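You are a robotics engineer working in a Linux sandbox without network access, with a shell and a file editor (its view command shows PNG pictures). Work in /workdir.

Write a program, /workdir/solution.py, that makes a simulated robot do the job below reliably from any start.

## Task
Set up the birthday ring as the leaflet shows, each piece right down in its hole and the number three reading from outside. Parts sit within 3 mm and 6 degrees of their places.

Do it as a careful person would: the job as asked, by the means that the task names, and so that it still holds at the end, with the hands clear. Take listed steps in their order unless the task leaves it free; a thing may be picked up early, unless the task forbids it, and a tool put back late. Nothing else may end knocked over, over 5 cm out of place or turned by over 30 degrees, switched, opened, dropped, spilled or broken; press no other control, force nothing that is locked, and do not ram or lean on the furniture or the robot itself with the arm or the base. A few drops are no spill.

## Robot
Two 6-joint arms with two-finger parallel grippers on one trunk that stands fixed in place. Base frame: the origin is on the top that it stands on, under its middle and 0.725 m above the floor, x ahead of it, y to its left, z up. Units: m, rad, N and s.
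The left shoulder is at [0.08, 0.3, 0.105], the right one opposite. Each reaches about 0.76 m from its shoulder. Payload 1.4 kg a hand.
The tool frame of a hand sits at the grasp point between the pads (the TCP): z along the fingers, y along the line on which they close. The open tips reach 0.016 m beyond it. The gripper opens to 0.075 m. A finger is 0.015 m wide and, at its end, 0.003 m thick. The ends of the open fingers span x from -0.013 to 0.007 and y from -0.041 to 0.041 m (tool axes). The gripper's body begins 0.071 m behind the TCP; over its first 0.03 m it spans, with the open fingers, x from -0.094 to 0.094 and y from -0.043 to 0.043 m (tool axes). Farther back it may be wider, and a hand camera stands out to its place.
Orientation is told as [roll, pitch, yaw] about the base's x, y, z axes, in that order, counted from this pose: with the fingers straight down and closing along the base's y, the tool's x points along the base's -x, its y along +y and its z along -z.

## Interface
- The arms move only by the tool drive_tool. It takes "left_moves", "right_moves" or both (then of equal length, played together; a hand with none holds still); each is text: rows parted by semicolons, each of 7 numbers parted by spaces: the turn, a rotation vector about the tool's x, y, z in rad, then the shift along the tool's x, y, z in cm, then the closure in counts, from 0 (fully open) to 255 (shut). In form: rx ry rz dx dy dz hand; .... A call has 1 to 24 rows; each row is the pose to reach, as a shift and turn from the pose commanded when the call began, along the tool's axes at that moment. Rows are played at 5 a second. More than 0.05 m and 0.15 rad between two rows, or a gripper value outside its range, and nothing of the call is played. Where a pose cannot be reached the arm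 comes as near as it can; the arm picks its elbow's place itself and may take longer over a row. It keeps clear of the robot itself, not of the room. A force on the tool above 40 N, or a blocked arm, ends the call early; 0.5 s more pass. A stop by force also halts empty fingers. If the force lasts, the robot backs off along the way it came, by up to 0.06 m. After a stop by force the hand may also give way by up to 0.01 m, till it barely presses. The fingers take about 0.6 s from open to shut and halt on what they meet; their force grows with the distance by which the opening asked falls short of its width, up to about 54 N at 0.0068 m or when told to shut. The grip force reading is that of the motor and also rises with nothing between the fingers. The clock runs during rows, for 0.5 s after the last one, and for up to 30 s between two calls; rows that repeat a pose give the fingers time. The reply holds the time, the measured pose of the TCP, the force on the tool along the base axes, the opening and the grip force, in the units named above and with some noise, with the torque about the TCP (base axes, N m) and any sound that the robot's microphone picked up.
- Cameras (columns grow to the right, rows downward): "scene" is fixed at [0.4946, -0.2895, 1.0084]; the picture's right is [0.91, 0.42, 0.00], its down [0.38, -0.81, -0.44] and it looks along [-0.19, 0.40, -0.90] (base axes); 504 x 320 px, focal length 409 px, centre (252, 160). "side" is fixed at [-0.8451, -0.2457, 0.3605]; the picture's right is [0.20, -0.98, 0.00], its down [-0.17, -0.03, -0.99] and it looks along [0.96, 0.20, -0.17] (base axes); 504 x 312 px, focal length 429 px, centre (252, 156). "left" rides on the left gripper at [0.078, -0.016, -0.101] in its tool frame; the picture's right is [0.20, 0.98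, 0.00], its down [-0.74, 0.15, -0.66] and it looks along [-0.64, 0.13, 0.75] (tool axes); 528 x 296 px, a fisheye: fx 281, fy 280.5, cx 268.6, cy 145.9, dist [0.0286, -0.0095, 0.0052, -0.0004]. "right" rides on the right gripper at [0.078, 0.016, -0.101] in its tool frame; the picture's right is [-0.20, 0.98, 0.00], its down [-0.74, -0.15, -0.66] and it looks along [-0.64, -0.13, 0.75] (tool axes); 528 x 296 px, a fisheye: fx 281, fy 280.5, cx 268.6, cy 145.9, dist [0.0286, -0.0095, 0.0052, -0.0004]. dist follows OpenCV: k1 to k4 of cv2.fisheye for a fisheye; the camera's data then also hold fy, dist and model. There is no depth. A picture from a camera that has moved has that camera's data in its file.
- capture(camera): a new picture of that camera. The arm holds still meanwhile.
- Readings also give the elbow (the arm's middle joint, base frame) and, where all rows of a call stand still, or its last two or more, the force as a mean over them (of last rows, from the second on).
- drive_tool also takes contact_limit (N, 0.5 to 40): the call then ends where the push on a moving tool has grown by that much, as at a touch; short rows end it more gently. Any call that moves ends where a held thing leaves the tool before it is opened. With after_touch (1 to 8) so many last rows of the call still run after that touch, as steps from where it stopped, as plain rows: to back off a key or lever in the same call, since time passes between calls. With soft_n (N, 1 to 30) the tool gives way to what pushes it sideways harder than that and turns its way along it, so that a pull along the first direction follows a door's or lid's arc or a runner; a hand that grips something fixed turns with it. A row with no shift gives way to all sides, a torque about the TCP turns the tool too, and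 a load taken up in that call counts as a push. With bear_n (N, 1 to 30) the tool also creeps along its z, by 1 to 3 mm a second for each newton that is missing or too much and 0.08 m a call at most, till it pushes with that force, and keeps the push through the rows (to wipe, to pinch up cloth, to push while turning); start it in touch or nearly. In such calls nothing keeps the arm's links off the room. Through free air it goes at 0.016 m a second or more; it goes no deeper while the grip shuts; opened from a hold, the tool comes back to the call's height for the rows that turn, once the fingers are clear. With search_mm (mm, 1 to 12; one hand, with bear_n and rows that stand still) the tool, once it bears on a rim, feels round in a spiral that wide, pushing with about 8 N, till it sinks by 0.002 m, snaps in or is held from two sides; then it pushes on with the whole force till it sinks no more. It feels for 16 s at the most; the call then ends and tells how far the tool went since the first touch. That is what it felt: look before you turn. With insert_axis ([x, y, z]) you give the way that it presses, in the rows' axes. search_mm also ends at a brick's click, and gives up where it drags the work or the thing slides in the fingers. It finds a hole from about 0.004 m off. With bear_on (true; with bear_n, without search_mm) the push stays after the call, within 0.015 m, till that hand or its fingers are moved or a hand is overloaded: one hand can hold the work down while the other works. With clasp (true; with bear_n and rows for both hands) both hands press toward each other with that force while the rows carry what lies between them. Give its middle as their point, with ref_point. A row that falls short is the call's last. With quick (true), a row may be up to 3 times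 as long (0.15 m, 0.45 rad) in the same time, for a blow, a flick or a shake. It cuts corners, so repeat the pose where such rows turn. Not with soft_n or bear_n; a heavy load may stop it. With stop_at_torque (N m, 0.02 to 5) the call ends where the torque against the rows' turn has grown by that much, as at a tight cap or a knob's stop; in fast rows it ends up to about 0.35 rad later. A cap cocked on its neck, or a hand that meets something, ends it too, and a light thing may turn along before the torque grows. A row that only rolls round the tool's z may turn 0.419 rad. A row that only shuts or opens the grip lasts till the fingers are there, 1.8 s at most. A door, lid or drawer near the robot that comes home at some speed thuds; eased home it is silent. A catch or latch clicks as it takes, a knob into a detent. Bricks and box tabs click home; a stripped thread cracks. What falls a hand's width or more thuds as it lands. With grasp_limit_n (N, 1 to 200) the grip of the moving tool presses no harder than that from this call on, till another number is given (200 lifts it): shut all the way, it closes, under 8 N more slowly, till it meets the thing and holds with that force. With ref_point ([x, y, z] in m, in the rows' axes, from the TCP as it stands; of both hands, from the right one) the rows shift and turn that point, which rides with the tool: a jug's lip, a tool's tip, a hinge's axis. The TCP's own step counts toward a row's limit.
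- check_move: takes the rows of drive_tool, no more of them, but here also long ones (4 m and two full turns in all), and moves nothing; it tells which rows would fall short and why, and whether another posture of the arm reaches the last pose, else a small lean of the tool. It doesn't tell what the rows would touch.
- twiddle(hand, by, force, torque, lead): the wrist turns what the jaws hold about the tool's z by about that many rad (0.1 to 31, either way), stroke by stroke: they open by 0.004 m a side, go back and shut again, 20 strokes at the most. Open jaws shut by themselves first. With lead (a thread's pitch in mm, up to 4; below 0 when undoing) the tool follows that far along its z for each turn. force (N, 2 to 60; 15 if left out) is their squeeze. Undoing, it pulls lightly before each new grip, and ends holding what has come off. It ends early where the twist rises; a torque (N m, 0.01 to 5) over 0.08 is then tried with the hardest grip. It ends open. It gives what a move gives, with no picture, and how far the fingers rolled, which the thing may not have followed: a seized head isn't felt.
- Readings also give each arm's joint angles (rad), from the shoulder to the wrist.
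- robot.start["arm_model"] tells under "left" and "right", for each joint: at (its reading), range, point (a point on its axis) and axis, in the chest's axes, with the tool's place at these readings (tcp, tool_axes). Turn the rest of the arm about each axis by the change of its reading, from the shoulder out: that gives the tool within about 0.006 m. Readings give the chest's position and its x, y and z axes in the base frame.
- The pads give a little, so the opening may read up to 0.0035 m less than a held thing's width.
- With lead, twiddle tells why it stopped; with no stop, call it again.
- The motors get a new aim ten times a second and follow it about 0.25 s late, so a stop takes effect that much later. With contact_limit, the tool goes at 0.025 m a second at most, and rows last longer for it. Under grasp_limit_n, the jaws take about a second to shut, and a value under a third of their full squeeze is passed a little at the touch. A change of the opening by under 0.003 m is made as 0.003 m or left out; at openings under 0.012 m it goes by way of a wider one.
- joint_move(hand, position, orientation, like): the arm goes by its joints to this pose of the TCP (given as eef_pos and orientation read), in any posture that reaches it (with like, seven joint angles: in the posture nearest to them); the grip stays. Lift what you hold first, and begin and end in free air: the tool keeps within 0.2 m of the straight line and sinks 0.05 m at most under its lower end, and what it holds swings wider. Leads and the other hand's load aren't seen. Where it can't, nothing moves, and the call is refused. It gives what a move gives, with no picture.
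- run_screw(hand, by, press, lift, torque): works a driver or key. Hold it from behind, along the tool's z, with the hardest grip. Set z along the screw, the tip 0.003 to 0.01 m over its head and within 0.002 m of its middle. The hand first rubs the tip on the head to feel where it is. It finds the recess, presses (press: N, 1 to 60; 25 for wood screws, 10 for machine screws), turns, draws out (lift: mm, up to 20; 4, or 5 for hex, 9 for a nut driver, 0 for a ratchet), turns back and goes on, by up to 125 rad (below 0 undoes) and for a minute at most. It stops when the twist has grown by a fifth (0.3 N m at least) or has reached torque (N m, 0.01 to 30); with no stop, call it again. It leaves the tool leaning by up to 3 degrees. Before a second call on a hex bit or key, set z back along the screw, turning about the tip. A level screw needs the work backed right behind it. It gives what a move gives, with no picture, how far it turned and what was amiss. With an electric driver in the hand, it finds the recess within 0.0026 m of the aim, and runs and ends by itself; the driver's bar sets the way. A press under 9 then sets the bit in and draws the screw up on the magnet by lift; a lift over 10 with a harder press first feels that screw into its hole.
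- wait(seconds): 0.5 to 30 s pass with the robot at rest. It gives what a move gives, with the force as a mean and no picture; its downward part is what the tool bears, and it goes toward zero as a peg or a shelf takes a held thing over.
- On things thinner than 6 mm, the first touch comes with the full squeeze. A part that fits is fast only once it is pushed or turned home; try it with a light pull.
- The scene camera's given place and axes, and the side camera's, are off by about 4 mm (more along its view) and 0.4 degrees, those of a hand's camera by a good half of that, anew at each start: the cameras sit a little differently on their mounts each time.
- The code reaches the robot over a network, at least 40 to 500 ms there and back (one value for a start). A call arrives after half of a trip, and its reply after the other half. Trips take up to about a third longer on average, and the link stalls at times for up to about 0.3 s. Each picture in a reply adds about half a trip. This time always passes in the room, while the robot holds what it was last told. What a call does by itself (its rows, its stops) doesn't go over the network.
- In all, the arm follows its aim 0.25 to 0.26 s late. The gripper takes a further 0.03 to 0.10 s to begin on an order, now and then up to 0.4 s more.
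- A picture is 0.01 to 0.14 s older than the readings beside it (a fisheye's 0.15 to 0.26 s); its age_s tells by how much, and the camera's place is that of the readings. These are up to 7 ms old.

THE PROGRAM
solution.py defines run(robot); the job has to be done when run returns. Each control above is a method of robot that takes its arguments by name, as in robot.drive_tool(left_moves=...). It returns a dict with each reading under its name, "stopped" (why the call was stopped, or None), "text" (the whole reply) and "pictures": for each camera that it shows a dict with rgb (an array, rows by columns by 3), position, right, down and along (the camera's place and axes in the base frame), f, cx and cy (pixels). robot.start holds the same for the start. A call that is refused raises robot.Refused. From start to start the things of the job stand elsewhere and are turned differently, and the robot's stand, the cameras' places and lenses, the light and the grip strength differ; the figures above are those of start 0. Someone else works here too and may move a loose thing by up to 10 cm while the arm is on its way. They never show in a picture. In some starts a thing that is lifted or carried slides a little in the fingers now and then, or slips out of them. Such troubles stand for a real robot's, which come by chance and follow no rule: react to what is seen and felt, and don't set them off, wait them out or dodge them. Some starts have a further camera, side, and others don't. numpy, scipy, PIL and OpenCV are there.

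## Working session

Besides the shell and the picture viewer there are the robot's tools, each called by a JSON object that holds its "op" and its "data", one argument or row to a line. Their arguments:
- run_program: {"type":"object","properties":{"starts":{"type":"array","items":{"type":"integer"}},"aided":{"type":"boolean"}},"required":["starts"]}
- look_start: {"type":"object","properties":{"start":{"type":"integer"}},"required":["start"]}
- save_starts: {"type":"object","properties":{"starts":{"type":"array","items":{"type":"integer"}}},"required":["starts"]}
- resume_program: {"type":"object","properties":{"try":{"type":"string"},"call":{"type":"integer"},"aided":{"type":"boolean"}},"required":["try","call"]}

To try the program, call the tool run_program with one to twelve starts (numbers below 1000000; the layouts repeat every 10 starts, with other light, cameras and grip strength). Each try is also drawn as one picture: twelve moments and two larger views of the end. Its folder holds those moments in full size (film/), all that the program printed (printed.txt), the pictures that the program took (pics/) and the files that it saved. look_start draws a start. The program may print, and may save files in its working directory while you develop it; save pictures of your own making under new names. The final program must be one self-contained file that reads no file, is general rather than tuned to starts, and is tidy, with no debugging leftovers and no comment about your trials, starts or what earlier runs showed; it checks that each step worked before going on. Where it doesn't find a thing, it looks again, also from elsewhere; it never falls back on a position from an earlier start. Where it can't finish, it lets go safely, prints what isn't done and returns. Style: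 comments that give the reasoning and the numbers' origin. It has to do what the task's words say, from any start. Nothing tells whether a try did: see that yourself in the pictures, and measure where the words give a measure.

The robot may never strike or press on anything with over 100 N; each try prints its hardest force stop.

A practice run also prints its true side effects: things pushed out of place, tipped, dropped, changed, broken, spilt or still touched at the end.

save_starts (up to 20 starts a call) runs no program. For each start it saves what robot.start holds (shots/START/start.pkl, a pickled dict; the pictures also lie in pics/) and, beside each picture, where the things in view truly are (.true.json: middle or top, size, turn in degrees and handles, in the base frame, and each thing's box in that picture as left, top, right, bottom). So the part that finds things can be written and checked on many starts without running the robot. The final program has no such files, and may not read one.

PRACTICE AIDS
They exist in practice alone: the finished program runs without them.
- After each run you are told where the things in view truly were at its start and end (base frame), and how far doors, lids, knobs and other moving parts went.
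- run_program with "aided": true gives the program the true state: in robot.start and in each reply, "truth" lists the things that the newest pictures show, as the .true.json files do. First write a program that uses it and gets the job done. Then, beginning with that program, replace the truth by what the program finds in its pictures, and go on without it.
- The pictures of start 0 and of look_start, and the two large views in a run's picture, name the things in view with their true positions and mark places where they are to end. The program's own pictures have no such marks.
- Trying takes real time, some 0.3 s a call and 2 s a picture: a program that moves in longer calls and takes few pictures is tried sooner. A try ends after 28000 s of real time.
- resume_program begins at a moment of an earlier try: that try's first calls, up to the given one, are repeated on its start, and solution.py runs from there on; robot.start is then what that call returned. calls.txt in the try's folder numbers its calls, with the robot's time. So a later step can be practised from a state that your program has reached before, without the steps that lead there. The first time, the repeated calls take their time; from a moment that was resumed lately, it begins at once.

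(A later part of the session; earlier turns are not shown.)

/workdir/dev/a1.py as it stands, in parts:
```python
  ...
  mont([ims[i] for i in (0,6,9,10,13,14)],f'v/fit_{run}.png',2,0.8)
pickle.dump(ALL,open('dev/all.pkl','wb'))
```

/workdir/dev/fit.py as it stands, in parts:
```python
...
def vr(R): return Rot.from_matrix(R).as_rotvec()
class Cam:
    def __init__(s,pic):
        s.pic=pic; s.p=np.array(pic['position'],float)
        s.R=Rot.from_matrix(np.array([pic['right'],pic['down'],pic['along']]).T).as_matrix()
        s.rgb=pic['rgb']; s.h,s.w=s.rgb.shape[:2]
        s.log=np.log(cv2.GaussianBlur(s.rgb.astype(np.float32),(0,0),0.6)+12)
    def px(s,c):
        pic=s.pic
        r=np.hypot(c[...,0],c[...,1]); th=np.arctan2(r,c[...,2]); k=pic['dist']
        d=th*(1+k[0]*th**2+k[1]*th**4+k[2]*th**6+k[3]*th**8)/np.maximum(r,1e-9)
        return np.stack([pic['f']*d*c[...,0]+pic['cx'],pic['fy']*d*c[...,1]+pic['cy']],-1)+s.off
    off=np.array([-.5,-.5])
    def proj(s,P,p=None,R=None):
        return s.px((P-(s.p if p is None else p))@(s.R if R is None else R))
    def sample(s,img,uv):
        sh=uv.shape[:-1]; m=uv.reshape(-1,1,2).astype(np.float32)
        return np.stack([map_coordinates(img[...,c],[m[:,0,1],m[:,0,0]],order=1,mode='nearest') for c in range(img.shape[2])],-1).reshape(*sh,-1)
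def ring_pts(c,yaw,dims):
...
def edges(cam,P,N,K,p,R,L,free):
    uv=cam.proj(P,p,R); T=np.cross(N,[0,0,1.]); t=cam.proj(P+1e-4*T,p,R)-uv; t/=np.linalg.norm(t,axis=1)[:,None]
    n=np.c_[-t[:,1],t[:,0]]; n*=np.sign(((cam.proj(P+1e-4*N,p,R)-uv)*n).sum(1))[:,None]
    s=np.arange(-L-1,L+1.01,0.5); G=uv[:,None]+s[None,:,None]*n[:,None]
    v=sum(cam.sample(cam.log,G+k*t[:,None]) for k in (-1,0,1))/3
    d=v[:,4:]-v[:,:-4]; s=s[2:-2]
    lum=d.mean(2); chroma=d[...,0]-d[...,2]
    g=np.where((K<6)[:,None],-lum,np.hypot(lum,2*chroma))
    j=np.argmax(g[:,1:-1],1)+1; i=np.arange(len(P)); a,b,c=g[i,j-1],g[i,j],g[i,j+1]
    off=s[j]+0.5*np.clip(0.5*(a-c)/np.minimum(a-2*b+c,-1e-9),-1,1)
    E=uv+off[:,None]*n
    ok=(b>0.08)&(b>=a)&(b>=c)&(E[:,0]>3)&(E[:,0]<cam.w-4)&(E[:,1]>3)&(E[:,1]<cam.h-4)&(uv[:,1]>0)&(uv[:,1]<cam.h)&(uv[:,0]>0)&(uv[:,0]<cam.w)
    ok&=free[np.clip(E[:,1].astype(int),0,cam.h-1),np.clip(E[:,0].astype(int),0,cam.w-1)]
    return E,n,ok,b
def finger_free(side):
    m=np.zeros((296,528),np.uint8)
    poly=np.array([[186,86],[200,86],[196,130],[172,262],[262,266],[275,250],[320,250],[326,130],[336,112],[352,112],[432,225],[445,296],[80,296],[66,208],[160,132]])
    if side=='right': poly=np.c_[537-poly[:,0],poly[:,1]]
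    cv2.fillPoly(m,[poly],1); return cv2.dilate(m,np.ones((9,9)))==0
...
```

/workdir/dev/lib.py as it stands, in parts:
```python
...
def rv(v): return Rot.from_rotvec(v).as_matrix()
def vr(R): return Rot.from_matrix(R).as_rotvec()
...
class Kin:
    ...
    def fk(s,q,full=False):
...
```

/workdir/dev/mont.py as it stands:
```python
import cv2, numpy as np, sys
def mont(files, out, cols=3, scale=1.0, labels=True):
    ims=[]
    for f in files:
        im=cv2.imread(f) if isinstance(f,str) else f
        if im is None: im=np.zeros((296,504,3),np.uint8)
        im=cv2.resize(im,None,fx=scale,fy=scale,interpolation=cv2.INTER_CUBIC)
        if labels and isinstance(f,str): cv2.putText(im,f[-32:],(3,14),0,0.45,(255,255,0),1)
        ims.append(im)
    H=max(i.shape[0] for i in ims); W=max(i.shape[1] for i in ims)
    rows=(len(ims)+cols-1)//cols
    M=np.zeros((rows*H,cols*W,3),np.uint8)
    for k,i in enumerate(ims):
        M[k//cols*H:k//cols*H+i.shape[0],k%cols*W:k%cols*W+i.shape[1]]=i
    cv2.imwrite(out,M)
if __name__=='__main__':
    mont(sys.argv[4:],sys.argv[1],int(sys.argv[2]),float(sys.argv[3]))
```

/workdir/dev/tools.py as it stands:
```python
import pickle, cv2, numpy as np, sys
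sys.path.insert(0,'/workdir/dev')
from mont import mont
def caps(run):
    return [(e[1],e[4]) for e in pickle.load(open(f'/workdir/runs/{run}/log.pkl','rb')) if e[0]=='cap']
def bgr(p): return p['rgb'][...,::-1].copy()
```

```bash
cd /workdir; python3 - <<'E'
import sys; sys.path.insert(0,'dev')
from tools import *
r=caps('004_start2')[0][1]; print(r.keys(), r['text'])
E
python3 - <<'E'
s=open('/workdir/dev/tools.py').read()
s=s.replace("""    return [(e[1],e[4]) for e in pickle.load(open(f'/workdir/runs/{run}/log.pkl','rb')) if e[0]=='cap']""","""    out=[]; last={}
    for e in pickle.load(open(f'/workdir/runs/{run}/log.pkl','rb')):
        if e[0]=='cap': out.append((e[1],{**last,**e[4]}))
        else: last=e[4]
    return out""")
open('/workdir/dev/tools.py','w').write(s)
E
python3 dev/a1.py 004_start2 004_start1 004_start4
```

```text
dict_keys(['stopped', 'text', 'taken', 'truth', 'pictures']) taken
004_start2
0 cam [-14.4   0.    0.2] rot [-2.8 -0.9  1.9] rot(cam) [-2.5  0.3 -2.5] tcp [-11.1  -1.6   4.4] n 293 mad 0.21 [-1.3 -0.1  0.1]
1 cam [-15.4   1.3   0.3] rot [-2.9 -0.6  1.6] rot(cam) [-2.3  0.3 -2.4] tcp [-12.8   0.3   4.6] n 320 mad 0.24 [-1.4 -0.3 -2.3]
2 cam [-15.2  -4.1   2.6] rot [-2.6 -0.6  1.8] rot(cam) [-1.  -0.2 -3.1] tcp [-13.9  -4.9   4.2] n 300 mad 0.27 [-1.6 -0.1 -0.5]
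3 cam [-13.2   3.   -0.3] rot [-2.6 -1.3  2.1] rot(cam) [-2.9  1.7 -1.1] tcp [-8.   0.7  4.6] n 310 mad 0.25 [-1.8  0.1 -1.3]
4 cam [-14.7  -0.   -0.1] rot [-2.8 -0.9  1.8] rot(cam) [-2.4  0.3 -2.4] tcp [-11.5  -1.6   4. ] n 292 mad 0.22 [-2.1 -0.4  0.4]
5 cam [-12.2   5.1   0.3] rot [-2.6 -1.5  2.6] rot(cam) [-2.5  3.1 -0.5] tcp [-5.7  0.6  4.2] n 277 mad 0.25 [-1.7 -0.5  0.4]
6 cam [-10.8   4.4   9.3] rot [-1.6 -1.9  2.7] rot(cam) [-0.2  3.7 -0.4] tcp [-4.1 -0.5  9.8] n 306 mad 0.31 [2.2 1.9 0.1]
7 cam [-9.9  5.   1.3] rot [-2.3 -1.2  2.3] rot(cam) [-2.1  2.6 -0.5] tcp [-4.4  1.   4.6] n 260 mad 0.21 [ 0.1 -0.1  0.6]
8 cam [-13.    0.1   0.4] rot [-2.5 -0.9  2.3] rot(cam) [-2.3  0.4 -2.7] tcp [-9.4 -1.7  3.6] n 261 mad 0.22 [-0.5  0.2  1. ]
9 cam [-13.   -0.7   0.8] rot [-2.1 -0.9  2.3] rot(cam) [-2.   0.6 -2.5] tcp [-9.5 -1.8  3.6] n 233 mad 0.32 [2.3 0.5 3.2]
10 cam [-14.5  -1.1   0.1] rot [-2.4 -1.8  2.2] rot(cam) [-2.9  0.7 -2.2] tcp [-9.5 -2.7  4.3] n 159 mad 0.30 [1.  1.8 3.7]
11 cam [-15.    0.9  -0.8] rot [-2.7 -1.4  1.9] rot(cam) [-2.8  0.6 -2. ] tcp [-11.   -0.    4.2] n 158 mad 0.26 [2.6 0.4 4.6]
12 cam [-11.6  -0.1   1.6] rot [-2.1 -0.3  2.1] rot(cam) [-1.6  0.8 -2.3] tcp [-8.9  0.1  4.4] n 221 mad 0.39 [4.  2.  0.8]
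13 cam [-7.5  0.4  3.9] rot [-1.9  0.2  0.9] rot(cam) [-1.  -0.2 -1.9] tcp [-6.8 -0.8  5.8] n 184 mad 0.21 [ 0.3  1.5 -3.6]
14 cam [-12.3   1.7   0.3] rot [-2.9 -0.3  1.1] rot(cam) [-2.1  0.1 -2.2] tcp [-10.5   0.8   4.7] n 234 mad 0.29 [-2.2 -0.8 -0.9]
15 cam [-12.1   0.4  -0.7] rot [-2.6 -0.7  1.5] rot(cam) [-2.2  0.2 -2.1] tcp [-9.4 -1.1  3.3] n 187 mad 0.22 [-0.7  0.1 -1.1]
16 cam [-15.    0.4  -0.6] rot [-2.9 -1.1  1.9] rot(cam) [-2.7  0.4 -2.5] tcp [-11.3  -1.3   3.9] n 300 mad 0.22 [-0.5  0.2  0.3]
17 cam [-12.2  -5.9   4.6] rot [-2.4 -0.7  2.1] rot(cam) [-0.2 -0.3 -3.2] tcp [-11.7  -6.8   4.9] n 309 mad 0.27 [1.3 0.5 2.1]
18 cam [-14.7  -0.2   0.5] rot [-2.7 -1.   2. ] rot(cam) [-2.4  0.5 -2.5] tcp [-11.1  -1.5   4.5] n 304 mad 0.23 [-2.5 -0.5  0.1]
004_start1
0 cam [ 0.1  7.4 -0.2] rot [ 0.9 -0.2 -2.7] rot(cam) [ 0.2 -1.5  2.4] tcp [-1.6  4.7 -0.5] n 309 mad 0.24 [-2.1 -0.4 -1.2]
1 cam [-1.   8.9 -1.6] rot [ 1.3 -0.5 -2.7] rot(cam) [ 0.3 -1.7  2.5] tcp [-2.8  5.8 -1.9] n 274 mad 0.28 [-3.2 -0.9 -3.2]
2 cam [-2.9  7.  -0.3] rot [ 1.4  0.1 -2.4] rot(cam) [ 0.  -1.   2.6] tcp [-2.8  5.1 -0.3] n 265 mad 0.26 [ 0.1 -0.3 -1.1]
3 cam [2.7 6.8 0.3] rot [ 0.5 -0.3 -2.5] rot(cam) [ 0.3 -1.6  2. ] tcp [-0.2  5.1 -0.1] n 249 mad 0.22 [ 0.6 -0.  -0.1]
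4 cam [-0.   7.9  0.1] rot [ 1.  -0.1 -2.6] rot(cam) [ 0.4 -1.4  2.4] tcp [-1.7  5.6 -0.5] n 299 mad 0.26 [-0.2 -0.1 -1.4]
5 cam [ 4.4  4.7 -0.7] rot [-0.1 -0.3 -2.3] rot(cam) [-0.1 -1.5  1.8] tcp [ 1.4  4.2 -0.6] n 289 mad 0.29 [-2.3 -0.3 -2.1]
6 cam [ 4.5  3.4 -0. ] rot [-0.3 -0.1 -2. ] rot(cam) [-0.2 -1.2  1.6] tcp [2.1 4.  0.3] n 264 mad 0.26 [-1.4 -0.3  1.1]
7 cam [ 5.2  4.  -0.9] rot [ 0.  -0.  -2.6] rot(cam) [ 0.1 -1.9  1.9] tcp [ 1.2  3.8 -1. ] n 279 mad 0.31 [-3.3 -0.5 -2.4]
8 cam [1.4 7.8 1.3] rot [ 0.5  0.2 -2.5] rot(cam) [ 0.4 -1.3  2.1] tcp [-0.4  5.6  0.7] n 300 mad 0.29 [ 1.2 -0.3  0.2]
9 cam [0.8 5.6 1. ] rot [ 0.9  0.1 -2.3] rot(cam) [ 0.5 -1.   2.3] tcp [-0.7  4.2  0.4] n 265 mad 0.34 [ 2.9 -0.1  0.8]
10 cam [1.6 5.9 1.8] rot [ 0.8 -0.3 -2.4] rot(cam) [ 0.1 -0.9  2.4] tcp [0.7 4.3 1.6] n 141 mad 0.28 [0.9 1.3 6.3]
11 cam [-0.7  5.  -0.9] rot [ 2.1 -0.8 -2.1] rot(cam) [ 0.2 -0.5  3. ] tcp [-1.3  4.4 -1.3] n 135 mad 0.17 [1.  0.  4.4]
12 cam [ 0.4  5.9 -0.6] rot [ 1.8 -0.2 -2.2] rot(cam) [ 0.7 -0.8  2.7] tcp [-1.1  4.8 -1.7] n 205 mad 0.30 [ 5.5  1.3 -0.6]
13 cam [ 1.1  7.6 -2.1] rot [ 1.2 -0.2 -2.6] rot(cam) [ 0.4 -1.4  2.4] tcp [-0.7  5.1 -2.7] n 195 mad 0.30 [-6.9 -1.1 -0. ]
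14 cam [ 0.8  8.3 -2.7] rot [ 1.8 -0.4 -2.2] rot(cam) [ 0.7 -1.4  2.4] tcp [-1.   5.9 -3.8] n 232 mad 0.32 [-3.3 -1.7 -2.1]
15 cam [ 1.1  7.8 -2.3] rot [ 1.2 -0.3 -2.6] rot(cam) [ 0.3 -1.5  2.5] tcp [-0.6  5.1 -2.8] n 197 mad 0.29 [-7.  -1.2 -0.6]
16 cam [-0.1  8.4 -0.7] rot [ 0.8 -0.3 -2.4] rot(cam) [ 0.1 -1.3  2.2] tcp [-1.4  5.9 -0.7] n 304 mad 0.23 [-3.  -0.6 -1.3]
17 cam [-3.1  3.4 -0.1] rot [ 1.5  0.4 -2.3] rot(cam) [-0.2 -0.6  2.7] tcp [-2.3  2.7  0.2] n 298 mad 0.25 [1.6 0.9 0.4]
18 cam [-0.9  7.8 -0.7] rot [ 1.  -0.3 -2.5] rot(cam) [ 0.2 -1.3  2.3] tcp [-2.2  5.5 -0.9] n 311 mad 0.25 [-3.4 -1.2 -1.6]
004_start4
0 cam [-6.2 -1.5 -1. ] rot [-0.5 -1.5  0.2] rot(cam) [-1.4 -0.3 -0.8] tcp [-4.  -1.9  1.4] n 326 mad 0.23 [ 0.5 -0.   1.4]
1 cam [-7.1 -1.9 -1.4] rot [-0.4 -1.9 -0. ] rot(cam) [-1.8 -0.3 -0.7] tcp [-4.9 -2.4  2. ] n 348 mad 0.19 [-0.5 -0.4  0.1]
2 cam [-3.6 -3.4  3.3] rot [-0.8 -0.9  0.3] rot(cam) [-0.2 -0.5 -1.1] tcp [-2.5 -4.1  3.5] n 322 mad 0.31 [2.5 1.  2. ]
3 cam [-5.7  0.6 -2. ] rot [-0.5 -1.5  0.1] rot(cam) [-1.6  0.1 -0.1] tcp [-3.5 -0.2  0.7] n 313 mad 0.22 [-1.8 -0.7  0.9]
4 cam [-6.1 -1.7 -1.1] rot [-0.6 -1.5  0.3] rot(cam) [-1.3 -0.3 -0.9] tcp [-4.  -2.1  1.2] n 319 mad 0.23 [0.6 0.2 1.8]
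5 cam [-5.8  2.  -1.4] rot [-0.7 -1.5  0.4] rot(cam) [-1.5  0.8  0.1] tcp [-2.9  1.2  1. ] n 285 mad 0.21 [-0.1 -0.1  2.2]
6 cam [-3.6  5.6 -1. ] rot [-1.2 -1.2  0.4] rot(cam) [-1.4  1.   0.3] tcp [-0.9  3.7  1. ] n 290 mad 0.22 [-0.5 -0.3  3.2]
7 cam [-5.5  2.7 -1.6] rot [-0.8 -1.5  0.3] rot(cam) [-1.6  0.7  0.2] tcp [-2.8  1.7  0.9] n 286 mad 0.21 [ 0.4 -0.2  2.2]
8 cam [-5.1 -2.1 -0.4] rot [-0.4 -1.5  0.6] rot(cam) [-1.4 -0.1 -0.9] tcp [-2.6 -2.1  1.6] n 285 mad 0.25 [1.  0.  3.2]
9 cam [-3.8 -1.7  1.2] rot [-0.5 -1.1  0.7] rot(cam) [-1.  -0.1 -0.9] tcp [-2.  -1.7  2.6] n 246 mad 0.27 [2.  0.8 4.4]
10 cam [-6.4  1.3  2.2] rot [-0.9 -1.9  0.3] rot(cam) [-1.8 -0.7 -1.1] tcp [-3.1  0.2  4.8] n 148 mad 0.29 [0.7 1.1 4.7]
11 cam [-7.1 -1.9  0.3] rot [-0.1 -2.   0.5] rot(cam) [-1.9  0.2 -0.7] tcp [-4.7 -1.2  3.7] n 135 mad 0.17 [0.  0.2 4.9]
12 cam [-2.8 -1.7  1.4] rot [-0.6 -0.6  0.3] rot(cam) [-0.4 -0.1 -0.7] tcp [-2.1 -2.1  2.1] n 201 mad 0.30 [3.2 3.2 2.1]
13 cam [-3.6  0.2 -0. ] rot [-1.1 -1.1 -0.1] rot(cam) [-0.9 -0.8 -1. ] tcp [-2.  -1.4  1.5] n 243 mad 0.34 [5.2 0.6 2.8]
14 cam [-3.7 -0.4  0.4] rot [-1.  -1.  -0.2] rot(cam) [-0.8 -0.8 -0.9] tcp [-2.3 -2.   1.8] n 246 mad 0.34 [4.5 0.7 1.7]
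15 cam [-3.9  0.7  0.7] rot [-1.  -1.4 -0.2] rot(cam) [-1.2 -1.  -0.7] tcp [-1.4 -1.2  2.5] n 225 mad 0.36 [4.3 1.  3.6]
16 cam [-4.5 -1.6 -0. ] rot [-0.3 -1.7  0.3] rot(cam) [-1.6 -0.4 -0.6] tcp [-1.4 -1.8  2.1] n 284 mad 0.22 [1.2 0.9 4.1]
17 cam [ 0.5 -2.   1.3] rot [-0.3 -1.1  0.5] rot(cam) [-0.3 -0.6 -1.1] tcp [ 2.  -2.3  1.4] n 308 mad 0.27 [2.9 0.7 5. ]
18 cam [-4.7 -3.   0.2] rot [-0.2 -1.5  0.5] rot(cam) [-1.5 -0.1 -0.7] tcp [-1.9 -2.6  2. ] n 289 mad 0.23 [1.3 0.7 3.4]
```

View /workdir/v/fit_004_start2.png

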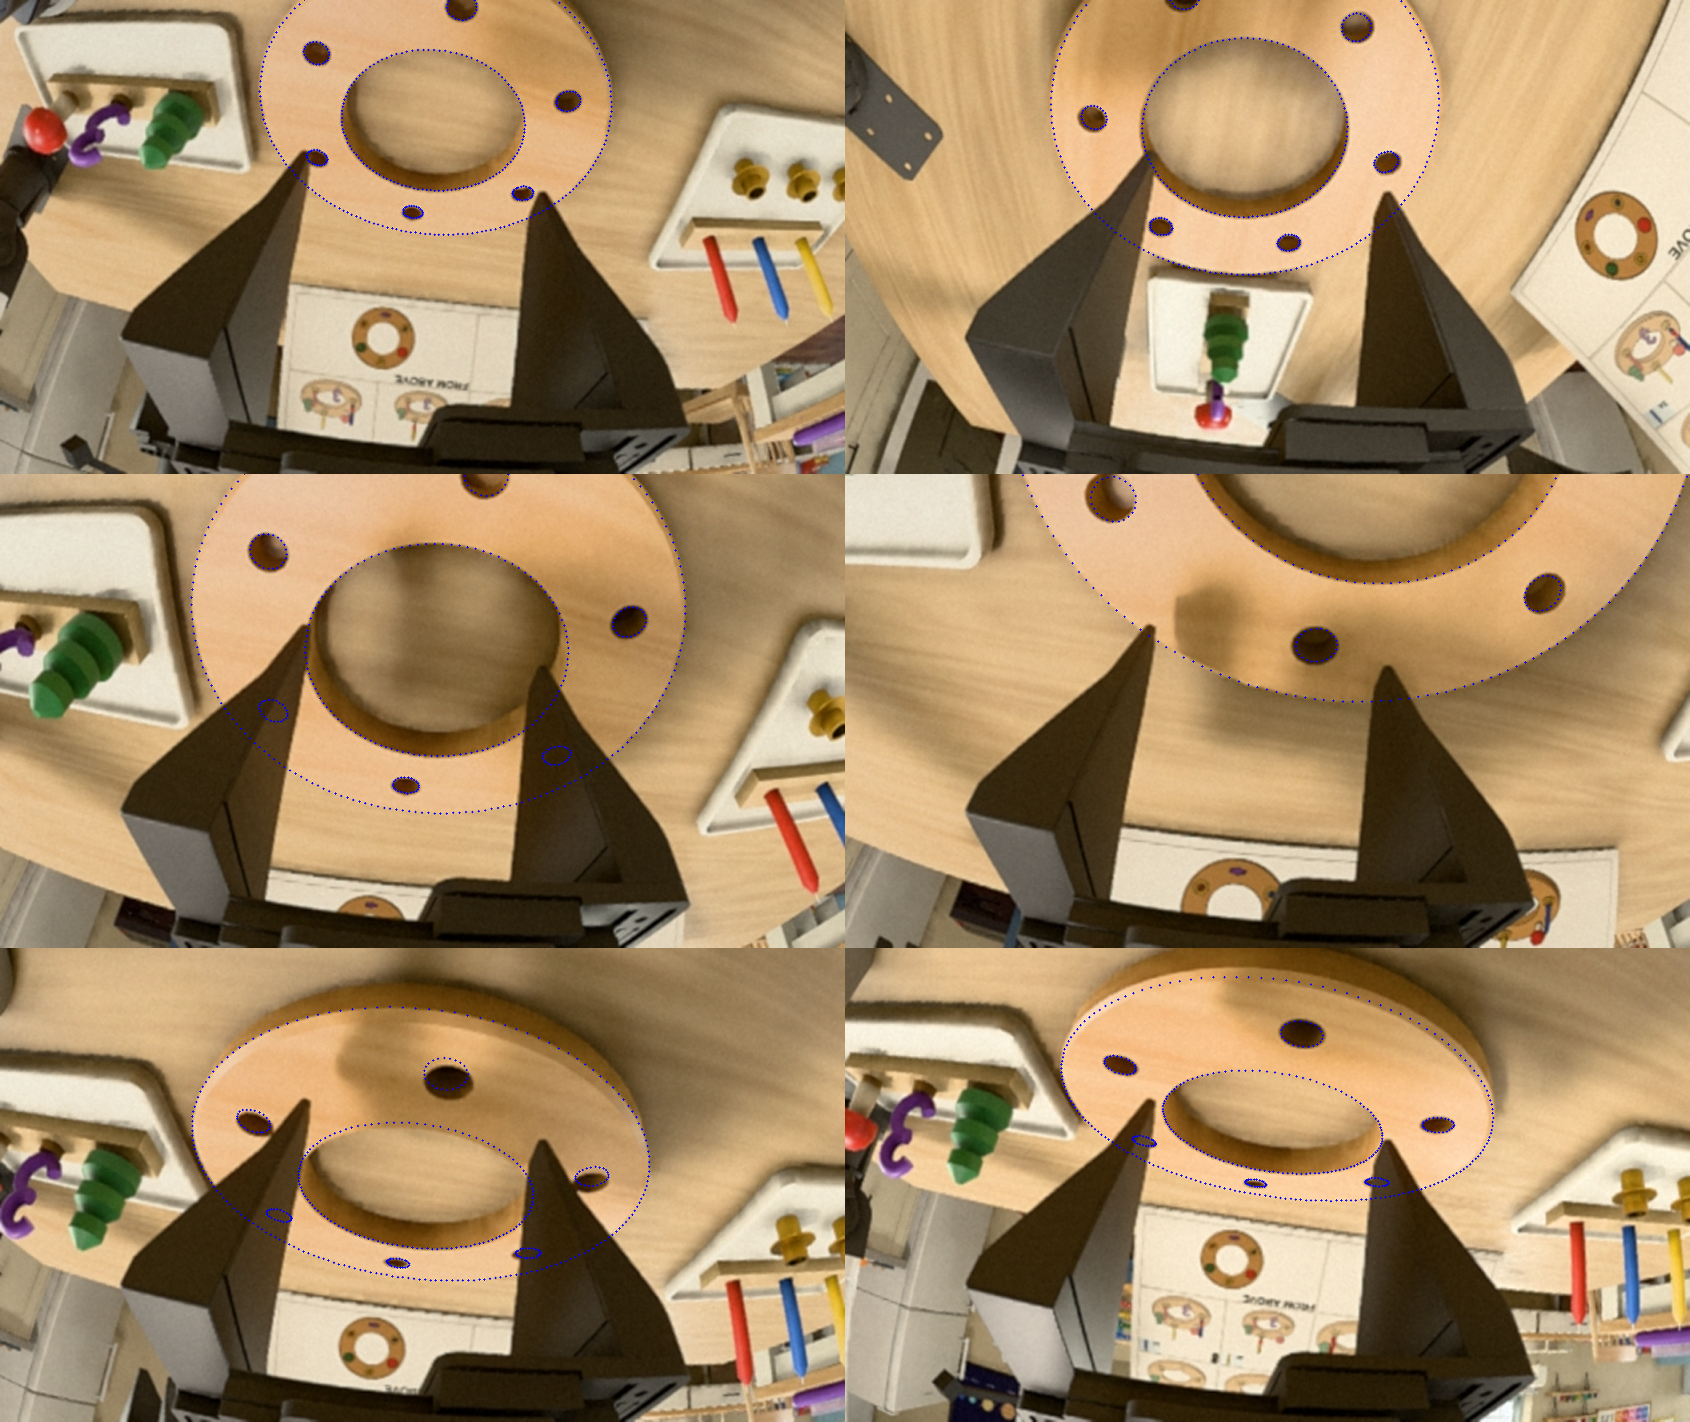

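```bash
cd /workdir; python3 - <<'E'
import sys; sys.path.insert(0,'dev')
from tools import *
def crop(run,i,x,y,w=70,h=50):
    c,r=caps(run)[i]; im=bgr(r['pictures'][c]); y0=max(0,y-h); x0=max(0,x-w); return im[y0:y0+2*h,x0:x0+2*w]
C=caps('004_start4')
mont([crop('004_start2',13,280,50),crop('004_start2',10,170,30),crop('004_start2',25,270,50),crop('004_start2',27,270,70),crop('004_start2',19,270,100),crop('004_start2',14,60,100)],'v/a.png',3,4.2)
mont([bgr(C[i][1]['pictures']['right']) for i in (19,20,21,22,24,27)],'v/b.png',3,1.1)
E
```

```text
(no output)
```

View /workdir/v/a.png

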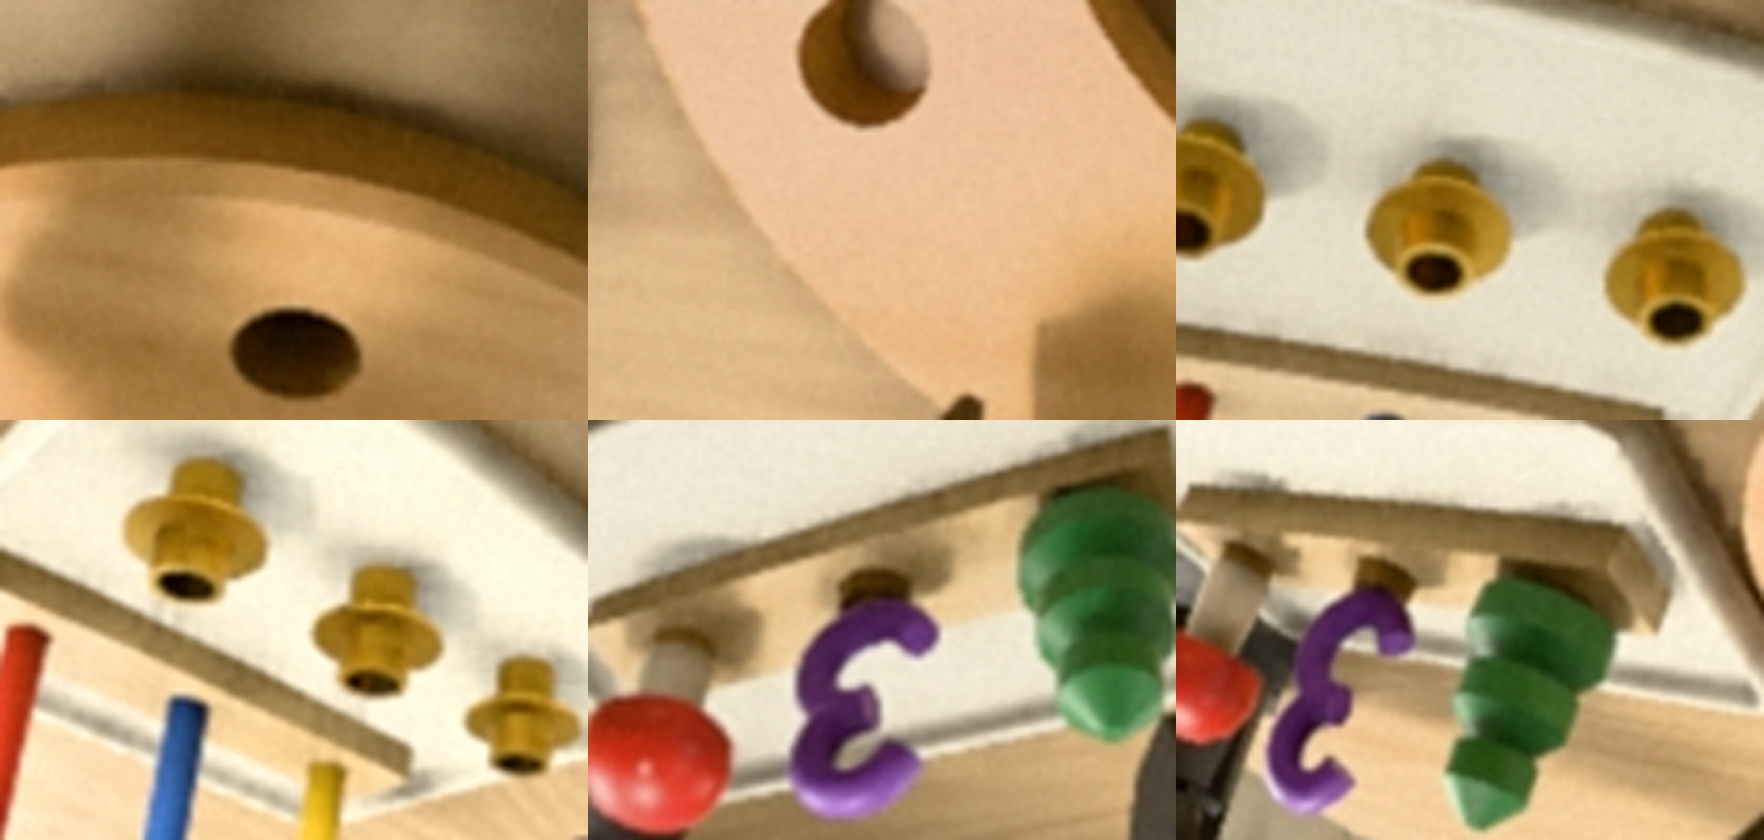

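View /workdir/v/b.png

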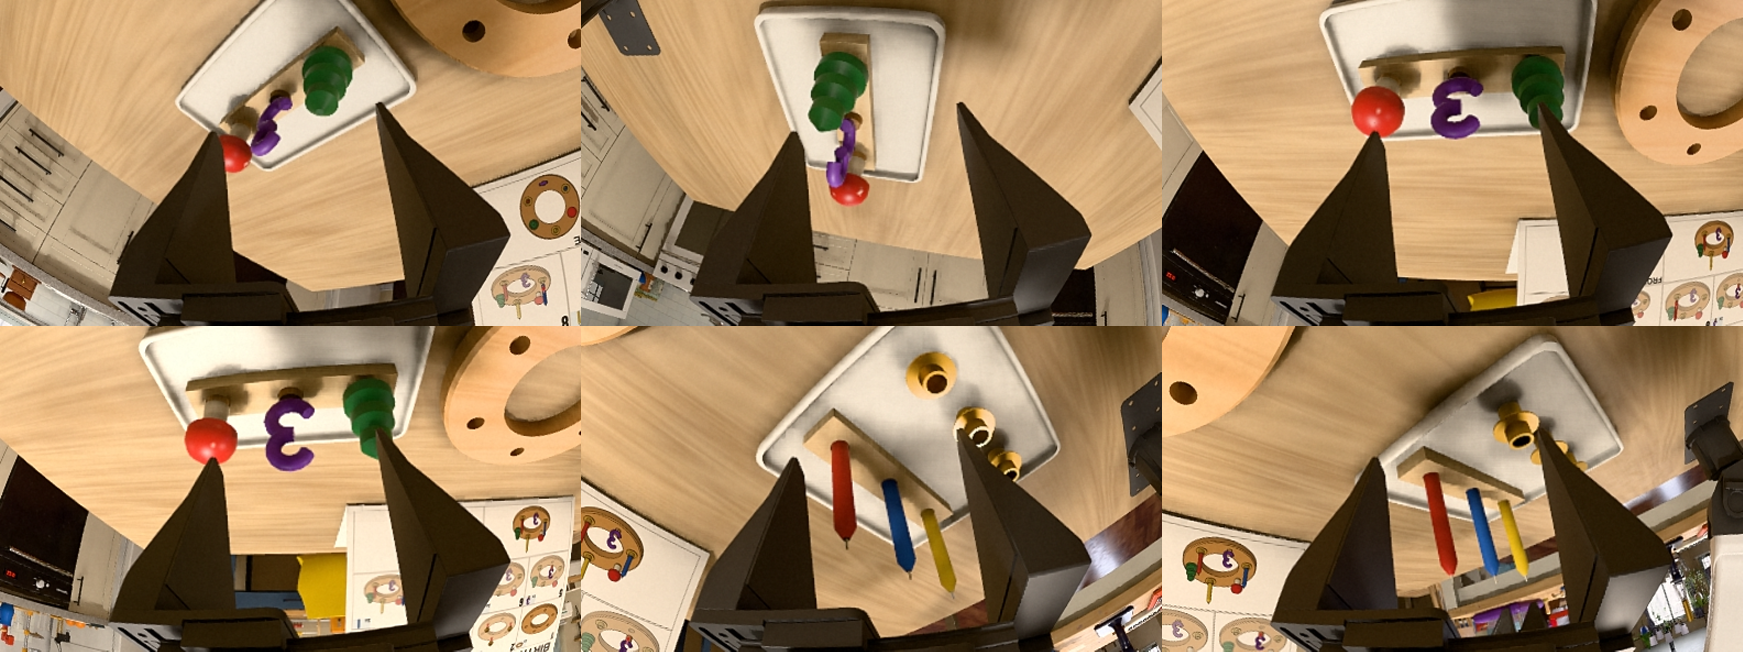

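```bash
cd /workdir; cat > dev/a2.py <<'E'
import sys; sys.path.insert(0,'dev')
from tools import *; from fit import *; import lib
np.set_printoptions(precision=2,suppress=True,linewidth=170)
ALL=pickle.load(open('dev/all.pkl','rb'))
def model(c,yaw,D,low):
    cr,cz,Ri,Rh,rh=D
    P,N,K=ring_pts(c,yaw,[.112,Ri,Rh,rh]); o=K==6
    P[o]+=np.where(low[:,None],np.array([0,0,-cz]),-cr*N[o]); return P,N,K
D=np.array([.0025,.0025,.058,.086,.0075]); B=np.zeros(5)
V=[]
for run,i,s,pic,c,yaw,x,_,_,_,r in ALL:
    if i==13 and run=='004_start2': x=V[-1]['x'].copy()
    V.append(dict(run=run,i=i,s=s,cam=Cam(pic),c=c,yaw=yaw,x=x.copy(),r=r))
def meas(v,L):
    cam=v['cam']; p,R=cam.p+v['x'][:3],rv(v['x'][3:])@cam.R
    P,N,K=ring_pts(v['c'],v['yaw'],[.112,*D[2:]]); o=K==6; d=P[o]-p
    v['low']=(d*N[o]).sum(1)/-d[:,2]<D[0]/D[1]
    P,N,K=model(v['c'],v['yaw'],D,v['low']); v['E'],v['n'],v['ok'],b=edges(cam,P,N,K,p,R,L,finger_free(v['s'])); v['K']=K
def res(v,x,D,B,pose=None):
    cam=v['cam']; ok=v['ok']; P,N,K=model(v['c'],v['yaw'],D,v['low'])
    pose=pose or (cam.p+x[:3],rv(x[3:])@cam.R)
    return ((cam.proj(P[ok],*pose)+B[3:]-v['E'][ok])*v['n'][ok]).sum(1)+B[np.clip(K[ok]-5,0,2)]
for it in range(6):
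    H=np.zeros((10,10)); g=np.zeros(10); tot=[]
    for v in V:
        meas(v,4 if it==0 else 2)
        v['x']=least_squares(lambda x:res(v,x,D,B),v['x'],loss='cauchy',f_scale=.3,x_scale=.01).x
        z=np.r_[v['x'],D,B]; f=lambda z:res(v,z[:6],z[6:11],z[11:]); r0=f(z); J=np.array([(f(z+1e-6*e)-r0)/1e-6 for e in np.eye(16)]).T
        w=1/(1+(r0/.3)**2); A=J.T@(J*w[:,None]); b=J.T@(w*r0); S=A[6:,:6]@np.linalg.inv(A[:6,:6])
        H+=A[6:,6:]-S@A[:6,6:]; g+=b[6:]-S@b[:6]; tot.append(np.median(abs(r0)))
    d=-np.linalg.solve(H,g)*1.5; print(D*1e3,B,np.mean(tot)); D+=d[:5];B+=d[5:]
pickle.dump((V,D,B),open('dev/V.pkl','wb'))
E
python3 dev/a2.py
cat > dev/a3.py <<'E'
import sys; sys.path.insert(0,'dev')
from tools import *; from fit import *; import lib
np.set_printoptions(precision=2,suppress=True,linewidth=170)
V,D,B=pickle.load(open('dev/V.pkl','rb'))
for run in ['004_start2','004_start1','004_start4']:
    W=[v for v in V if v['run']==run]; s=W[0]['s']
    st=pickle.load(open(f'runs/{run}/log.pkl','rb'))[0][4]; K=lib.Kin(st['arm_model'][s],st['chest position'])
    def f(z,show=False):
        out=[]
        for v in W:
            q=np.array(v['r'][s+'_joint angles'])[[0,1,3,4,5,6]]; cam=v['cam']
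            p0,R0=K.fk(q); p1,R1=K.fk(q+z[:6]); dR=R1@R0.T
            pc=p1+dR@(cam.p-p0)+R1@z[6:9]; Rc=dR@cam.R@rv(z[9:12])
            Rz=rv([0,0,z[15]]); pm=v['c']+z[12:15]+Rz@(cam.p+v['x'][:3]-v['c']); Rm=Rz@rv(v['x'][3:])@cam.R
            tip=np.array([0,-.02,.15])
            e=np.r_[(pm+Rm@tip-pc-Rc@tip)*1e3,np.degrees(vr(Rm@Rc.T))]; out.append(e*[1,1,1,3,3,3])
            if show: print(v['i'],e,'fk-read',(p0-v['r'][s+'_eef_pos'])*1e3)
        return np.r_[np.concatenate(out),z/np.r_[[.04]*6,[.003]*3,[.005]*3,[.0003]*3,.005]*.5]
    z=least_squares(f,np.zeros(16),x_scale=.01).x
    print(run,'dq',np.degrees(z[:6]),'mount',z[6:9]*1e3,np.degrees(z[9:12]),'ring',z[12:15]*1e3,np.degrees(z[15])); f(z,True)
E
python3 dev/a3.py
```

```text
[ 2.5  2.5 58.  86.   7.5] [0. 0. 0. 0. 0.] 0.3090503952856191
[ 2.83  3.09 58.35 85.2   8.48] [ 0.99 -0.01  0.91 -0.24  6.24] 0.18311452282943397
[ 3.02  3.16 58.34 85.15  8.51] [0.95 0.27 0.84 0.52 6.16] 0.551610681659971
[ 3.64  3.09 58.61 85.37  8.51] [ 0.83  0.63  0.77  1.37 12.34] 0.44485247451716503
[ 4.49  3.19 58.83 85.67  8.56] [ 0.86  1.22  0.6   1.65 17.14] 0.6920158464874536
[ 5.    3.39 57.23 87.09  8.55] [ 0.41  1.84 -1.6  17.01 19.53] 0.6015617131901801
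004_start2 dq [ 6.02 11.79 -0.74 -8.34  4.33 26.3 ] mount [ 16.78   3.25 -43.18] [-13.48   1.42   0.68] ring [  8.88 -18.28  -2.99] 26.739461606634983
0 [ 34.6   24.93  -8.44  -5.16   2.28 -20.63] fk-read [-0.06 -0.17  0.15]
1 [-31.89 -17.65   0.59  -0.67  -3.08  12.38] fk-read [-0.12  0.18  0.06]
2 [-2.7  11.07 15.42 -2.91  1.43  5.39] fk-read [-0.21  0.42  0.04]
3 [-7.83  5.67 23.62 -1.22  0.34  4.25] fk-read [0.03 0.04 0.22]
4 [ 42.16  -4.81 -72.83  -5.19   0.12  54.91] fk-read [-0.09  0.21  0.28]
5 [-13.66   3.99  29.75   0.21  -2.92   9.71] fk-read [-0.26  0.08 -0.21]
6 [-2.71 11.02  9.4  -0.2  -1.58 34.01] fk-read [-0.29  0.35 -0.03]
7 [  5.22  -0.37  -1.7   -6.65  -0.62 -21.54] fk-read [-0.1   0.15 -0.18]
8 [-21.42   2.12  19.92  -1.56  -4.43  13.4 ] fk-read [-0.15  0.34  0.41]
9 [15.76 10.98 20.93 -2.48  5.29 11.72] fk-read [-0.02  0.23  0.15]
10 [   7.84  -11.87 -127.06   22.76  -12.09  -64.08] fk-read [ 0.45 -0.31  0.77]
11 [-71.99  -2.13   5.69  -1.16  11.36 -87.13] fk-read [-0.3  -0.   -0.04]
12 [23.19 16.   19.68  0.74 -3.66  9.07] fk-read [0.12 0.3  0.16]
13 [ -2.22 -18.65   5.05  -0.02  -2.04  10.81] fk-read [-0.02  0.16  0.04]
14 [ -1.56 -20.11   4.39   2.78  -4.19   8.84] fk-read [-0.26  0.16  0.1 ]
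15 [ -2.24 -16.66   3.45  -0.59  -2.87   9.42] fk-read [-0.25 -0.25  0.01]
16 [ 5.    8.23 19.21  0.99  2.67 -6.25] fk-read [0.19 0.36 0.11]
17 [  4.52  31.86  27.2  -10.18   4.79   5.81] fk-read [-0.27  0.39 -0.03]
18 [-4.7  17.14 14.03 -5.41  2.91  8.85] fk-read [-0.22  0.11  0.08]
004_start1 dq [ 1.3   3.47  1.81 -0.6   3.66  0.41] mount [ -9.49   5.15 -32.15] [-10.64   5.13   4.45] ring [-1.2   0.61  1.4 ] 0.8557859721097847
0 [ -5.34  -2.7   -6.31 -11.76   2.55  12.03] fk-read [0.17 0.11 0.33]
1 [ 19.62  10.59 -12.16  -7.69  -0.7  -21.29] fk-read [ 0.24 -0.1   0.13]
2 [  2.23 -24.31   8.37  -1.73   3.27  -3.79] fk-read [0.51 0.16 0.08]
3 [-0.29  5.54  7.44 -7.01  2.58 -8.19] fk-read [ 0.07  0.09 -0.16]
4 [17.25  4.78  6.17 -9.65  8.76 -7.37] fk-read [-0.02  0.11  0.06]
5 [-3.18  2.97 11.13 -2.23  3.06 -1.65] fk-read [ 0.15 -0.15  0.27]
6 [-14.92 -11.06 -22.58   0.51  -3.57  34.16] fk-read [0.31 0.19 0.36]
7 [-10.15  16.54   7.15  -7.52   0.48  -1.29] fk-read [ 0.01 -0.02 -0.4 ]
8 [-10.48  10.02   4.71 -12.17   2.42  -2.52] fk-read [0.23 0.31 0.28]
9 [  5.42 -10.59  -8.15  -8.4    5.1  -16.96] fk-read [-0.05 -0.03  0.17]
10 [ 62.77  12.07  -5.69 134.18 -10.3  -19.94] fk-read [0.14 0.44 0.09]
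11 [ 9.74 30.86 -1.39 -7.9  -4.79 21.72] fk-read [-0.17  0.37 -0.25]
12 [-9.91 -5.14 -0.39 -8.94 -3.32 -0.49] fk-read [-0.08  0.07 -0.09]
13 [-3.15 -7.54 -4.94 -9.38 -0.62 -0.96] fk-read [-0.08  0.19  0.03]
14 [ 0.19 -8.19 -6.04 -9.99 -1.01 -1.39] fk-read [-0.02 -0.03  0.12]
15 [-12.11 -12.64  -2.96  -6.55  -2.12   0.66] fk-read [ 0.04  0.31 -0.19]
16 [ -1.56   9.53   6.53 -10.2    3.47  -6.5 ] fk-read [-0.27 -0.19  0.23]
17 [-23.52 -14.06   2.    -6.69  -6.61   0.38] fk-read [-0.08 -0.09  0.28]
18 [-19.29  -8.35  13.2   -6.5    1.57   3.18] fk-read [0.06 0.29 0.42]
004_start4 dq [ -4.22   3.38  -7.44   3.91  -1.6  -12.2 ] mount [13.57 18.36 14.28] [-12.53   0.22  -0.41] ring [ 6.5   0.28 -1.76] 8.192526192626191
0 [ 24.74  -6.68 -10.51   0.85   2.92  25.27] fk-read [-0.06  0.06  0.19]
1 [ -1.12 -15.94  11.96   4.46   2.31   2.31] fk-read [ 0.13 -0.19  0.39]
2 [-10.75  -4.85   3.91   1.15   0.17   2.72] fk-read [0.12 0.33 0.15]
3 [ 0.36  6.77  6.75  0.11  0.83 -1.9 ] fk-read [0.23 0.35 0.08]
4 [  6.51  10.13  -7.73   4.02   3.12 -15.14] fk-read [ 0.04  0.24 -0.04]
5 [ 0.46 -1.84  8.83 -0.08  1.05  4.55] fk-read [0.14 0.53 0.08]
6 [-11.31  -3.71   9.85   1.6   -2.85   0.84] fk-read [0.24 0.24 0.41]
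7 [ 2.64 -2.68  9.    2.11  0.64 -4.89] fk-read [ 0.15  0.27 -0.02]
8 [-7.17  4.36  4.98 -0.58 -0.75  4.03] fk-read [0.3  0.63 0.24]
9 [-7.88  2.91  3.77  1.56  0.69  3.21] fk-read [0.15 0.29 0.29]
10 [ -6.79 -35.41 -15.03  -1.41 -21.67 -48.74] fk-read [ 0.16 -0.15  0.4 ]
11 [ 38.55   4.26 -35.17 -17.96  -1.2  -24.28] fk-read [ 0.03 -0.03 -0.11]
12 [-20.98   7.09   3.07   3.31  -0.88   2.65] fk-read [ 0.21 -0.24  0.29]
13 [-8.48  1.94 -2.36  3.94  0.15  0.38] fk-read [-0.17 -0.02 -0.09]
14 [ 0.39 -1.05 -4.56  2.82  1.22 17.78] fk-read [-0.35  0.25 -0.1 ]
15 [-5.56  1.43  0.99  0.22  2.06  3.56] fk-read [-0.38 -0.    0.18]
16 [ 1.8  11.05 -4.29 -0.87  1.83 21.5 ] fk-read [0.73 0.07 0.08]
17 [-5.65 13.92 11.2  -1.3  -0.44  6.14] fk-read [-0.19  0.26  0.3 ]
18 [-7.83  7.54 10.23 -0.62 -0.43  2.13] fk-read [ 0.16 -0.11  0.06]
```

```bash
cd /workdir; python3 - <<'E'
s=open('dev/fit.py').read()
s=s.replace("s.log=np.log(cv2.GaussianBlur(s.rgb.astype(np.float32),(0,0),0.6)+12)","s.log=np.log(cv2.GaussianBlur(s.rgb.astype(np.float32),(0,0),0.6)+12); s.lin=cv2.GaussianBlur((s.rgb.astype(np.float32)/255)**GAM[0],(0,0),0.6)")
s=s.replace("class Cam:","GAM=[1.0]\nclass Cam:")
s=s.replace("v=sum(cam.sample(cam.log,G+k*t[:,None]) for k in (-1,0,1))/3","v=sum(cam.sample(cam.lin,G+k*t[:,None]) for k in (-1,0,1))/3; v=v/(v.mean(1,keepdims=True)+.05)/GAM[0]")
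open('dev/fit.py','w').write(s)
s=open('dev/a2.py').read()
s=s.replace("d=-np.linalg.solve(H,g)*1.5;","H[8,8]+=1e9;H[9,9]+=1e9; d=-np.linalg.solve(H,g);").replace("ALL=pickle","GAM[0]=float(sys.argv[1]); ALL=pickle").replace("range(6):","range(5):").replace("[.0025,.0025,.058,.086,.0075]","[.003,.003,.058,.085,.008]")
open('dev/a2.py','w').write(s)
E
python3 dev/a2.py 2.2 | tail -2; python3 dev/a2.py 1.0 | tail -2; python3 dev/a3.py | cut -d f -f1
```

```text
[ 3.01  3.1  57.9  85.06  8.51] [ 0.21  0.05 -0.14 -0.   -0.  ] 0.10419032519173231
[ 3.02  3.1  57.89 85.06  8.51] [ 0.21  0.05 -0.14 -0.   -0.  ] 0.10418903432968678
[ 2.94  3.07 58.09 84.97  8.56] [ 0.6  -0.02  0.4  -0.    0.  ] 0.12455902007264169
[ 2.96  3.07 58.09 84.97  8.58] [ 0.62 -0.01  0.41 -0.    0.  ] 0.12510749502977403
004_start2 dq [ 0.78 -0.83  1.39 -2.42 -1.04  1.77] mount [ 4.5   0.24 -6.02] [-0.17  0.17  0.1 ] ring [ 1.86 -1.69  0.12] -1.1281391118061428
0 [-0.42 -0.57  0.73 -0.18 -0.06 -0.03] 
1 [-1.7   0.6   2.11 -0.02  0.01 -0.04] 
2 [-1.12  0.13  0.13 -0.23  0.09 -0.07] 
3 [-0.7  -0.52  0.83 -0.02 -0.37  0.14] 
4 [-0.81 -0.51  0.48 -0.12  0.03 -0.08] 
5 [-1.35 -0.52 -0.2   0.03 -0.62  0.27] 
6 [-1.3   0.31 -0.3   0.13 -0.49  0.34] 
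7 [-0.59  0.04 -0.48  0.2  -0.42 -0.01] 
8 [ 0.15  0.32 -0.82 -0.2   0.03  0.14] 
9 [ 0.01  0.73 -1.17 -0.14  0.05  0.02] 
10 [ 0.07  0.22 -3.55 -0.26  0.04 -0.02] 
11 [-0.49  0.9  -2.6   0.19  0.23 -0.22] 
12 [ 1.45  1.35 -0.62 -0.01  0.02  0.02] 
13 [ 1.27  0.62  0.93 -0.13  0.03 -0.04] 
14 [ 0.72  0.75  2.7  -0.03 -0.05 -0.25] 
15 [ 0.84  0.32  0.87 -0.07 -0.14 -0.15] 
16 [-0.51 -0.21  0.46 -0.17 -0.22 -0.04] 
17 [-0.15  0.84 -0.74 -0.4   0.03 -0.02] 
18 [-0.55 -0.12  0.93 -0.01 -0.22  0.11] 
004_start1 dq [-0.29  0.06  0.35  0.23  0.08 -2.8 ] mount [-0.28 -0.48  0.52] [0.15 0.27 0.31] ring [-0.53  0.36  0.2 ] 0.03191134825073066
0 [-0.14 -0.83  0.21  0.02 -0.02 -0.13] 
1 [-0.88 -0.18 -0.64  0.04  0.01 -0.32] 
2 [-0.31  0.42  0.21  0.11 -0.14  0.05] 
3 [-0.1  -0.29  0.36 -0.02 -0.02  0.05] 
4 [-0.19  0.14 -0.17  0.03  0.04 -0.02] 
5 [ 0.35 -0.31 -0.   -0.12 -0.07  0.17] 
6 [ 0.55  0.62  0.78 -0.13 -0.08  0.49] 
7 [-0.2  -0.41 -0.04  0.04  0.07 -0.13] 
8 [ 0.67  0.46  0.57 -0.11  0.03  0.08] 
9 [ 0.37 -0.38  0.72 -0.07 -0.06  0.01] 
10 [ 1.34 -0.6   0.35  0.04  0.09  0.16] 
11 [-0.48 -0.13 -0.54  0.13  0.33 -0.07] 
12 [-0.54  0.13 -0.24  0.14  0.15 -0.11] 
13 [ 0.52 -0.04 -0.62 -0.01  0.04 -0.13] 
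14 [ 0.17  0.49 -1.47  0.05  0.09 -0.13] 
15 [ 0.52 -0.1  -0.56 -0.01 -0.04 -0.19] 
16 [ 0.13  0.32  0.21 -0.04 -0.09  0.1 ] 
17 [ 0.36 -0.19  0.38  0.16 -0.16  0.06] 
18 [-0.68 -0.11 -0.04  0.14 -0.11  0.05] 
004_start4 dq [ 0.85 -0.37  0.49 -0.81  1.14  0.01] mount [ 1.74 -0.64 -1.97] [ 0.02 -0.05 -0.03] ring [0.67 0.13 0.36] 0.47479862548650853
0 [-0.87  0.6   0.15  0.05  0.02  0.08] 
1 [-1.26  0.06  1.34  0.29 -0.4   0.04] 
2 [-0.89  0.28  0.66 -0.03  0.06  0.07] 
3 [-0.36 -0.38 -0.43  0.03  0.11 -0.09] 
4 [-1.03  0.5  -0.18 -0.06 -0.03  0.15] 
5 [-0.05 -0.7  -0.34  0.17 -0.05 -0.03] 
6 [ 0.35  0.18 -0.23  0.07 -0.23  0.22] 
7 [-0.04 -0.37 -0.41  0.13 -0.1  -0.11] 
8 [-0.34  0.19  0.    0.04 -0.02  0.11] 
9 [-0.2   0.24  0.42 -0.07 -0.07  0.09] 
10 [ 0.03  0.42 -0.58 -0.1   0.26  0.04] 
11 [-0.58 -0.22 -0.86 -0.24  0.21  0.01] 
12 [-0.09 -0.62 -0.04 -0.18  0.15 -0.02] 
13 [ 0.4  -0.15  0.01 -0.14  0.04 -0.01] 
14 [ 0.13 -0.75  0.35 -0.13  0.1  -0.08] 
15 [ 1.11 -0.27  0.78  0.03 -0.17 -0.21] 
16 [ 0.96  0.33 -0.42  0.07 -0.23 -0.19] 
17 [ 0.53  0.66 -0.89 -0.01 -0.39 -0.03] 
18 [ 0.31 -0.37 -0.33  0.22 -0.04 -0.08] 
```

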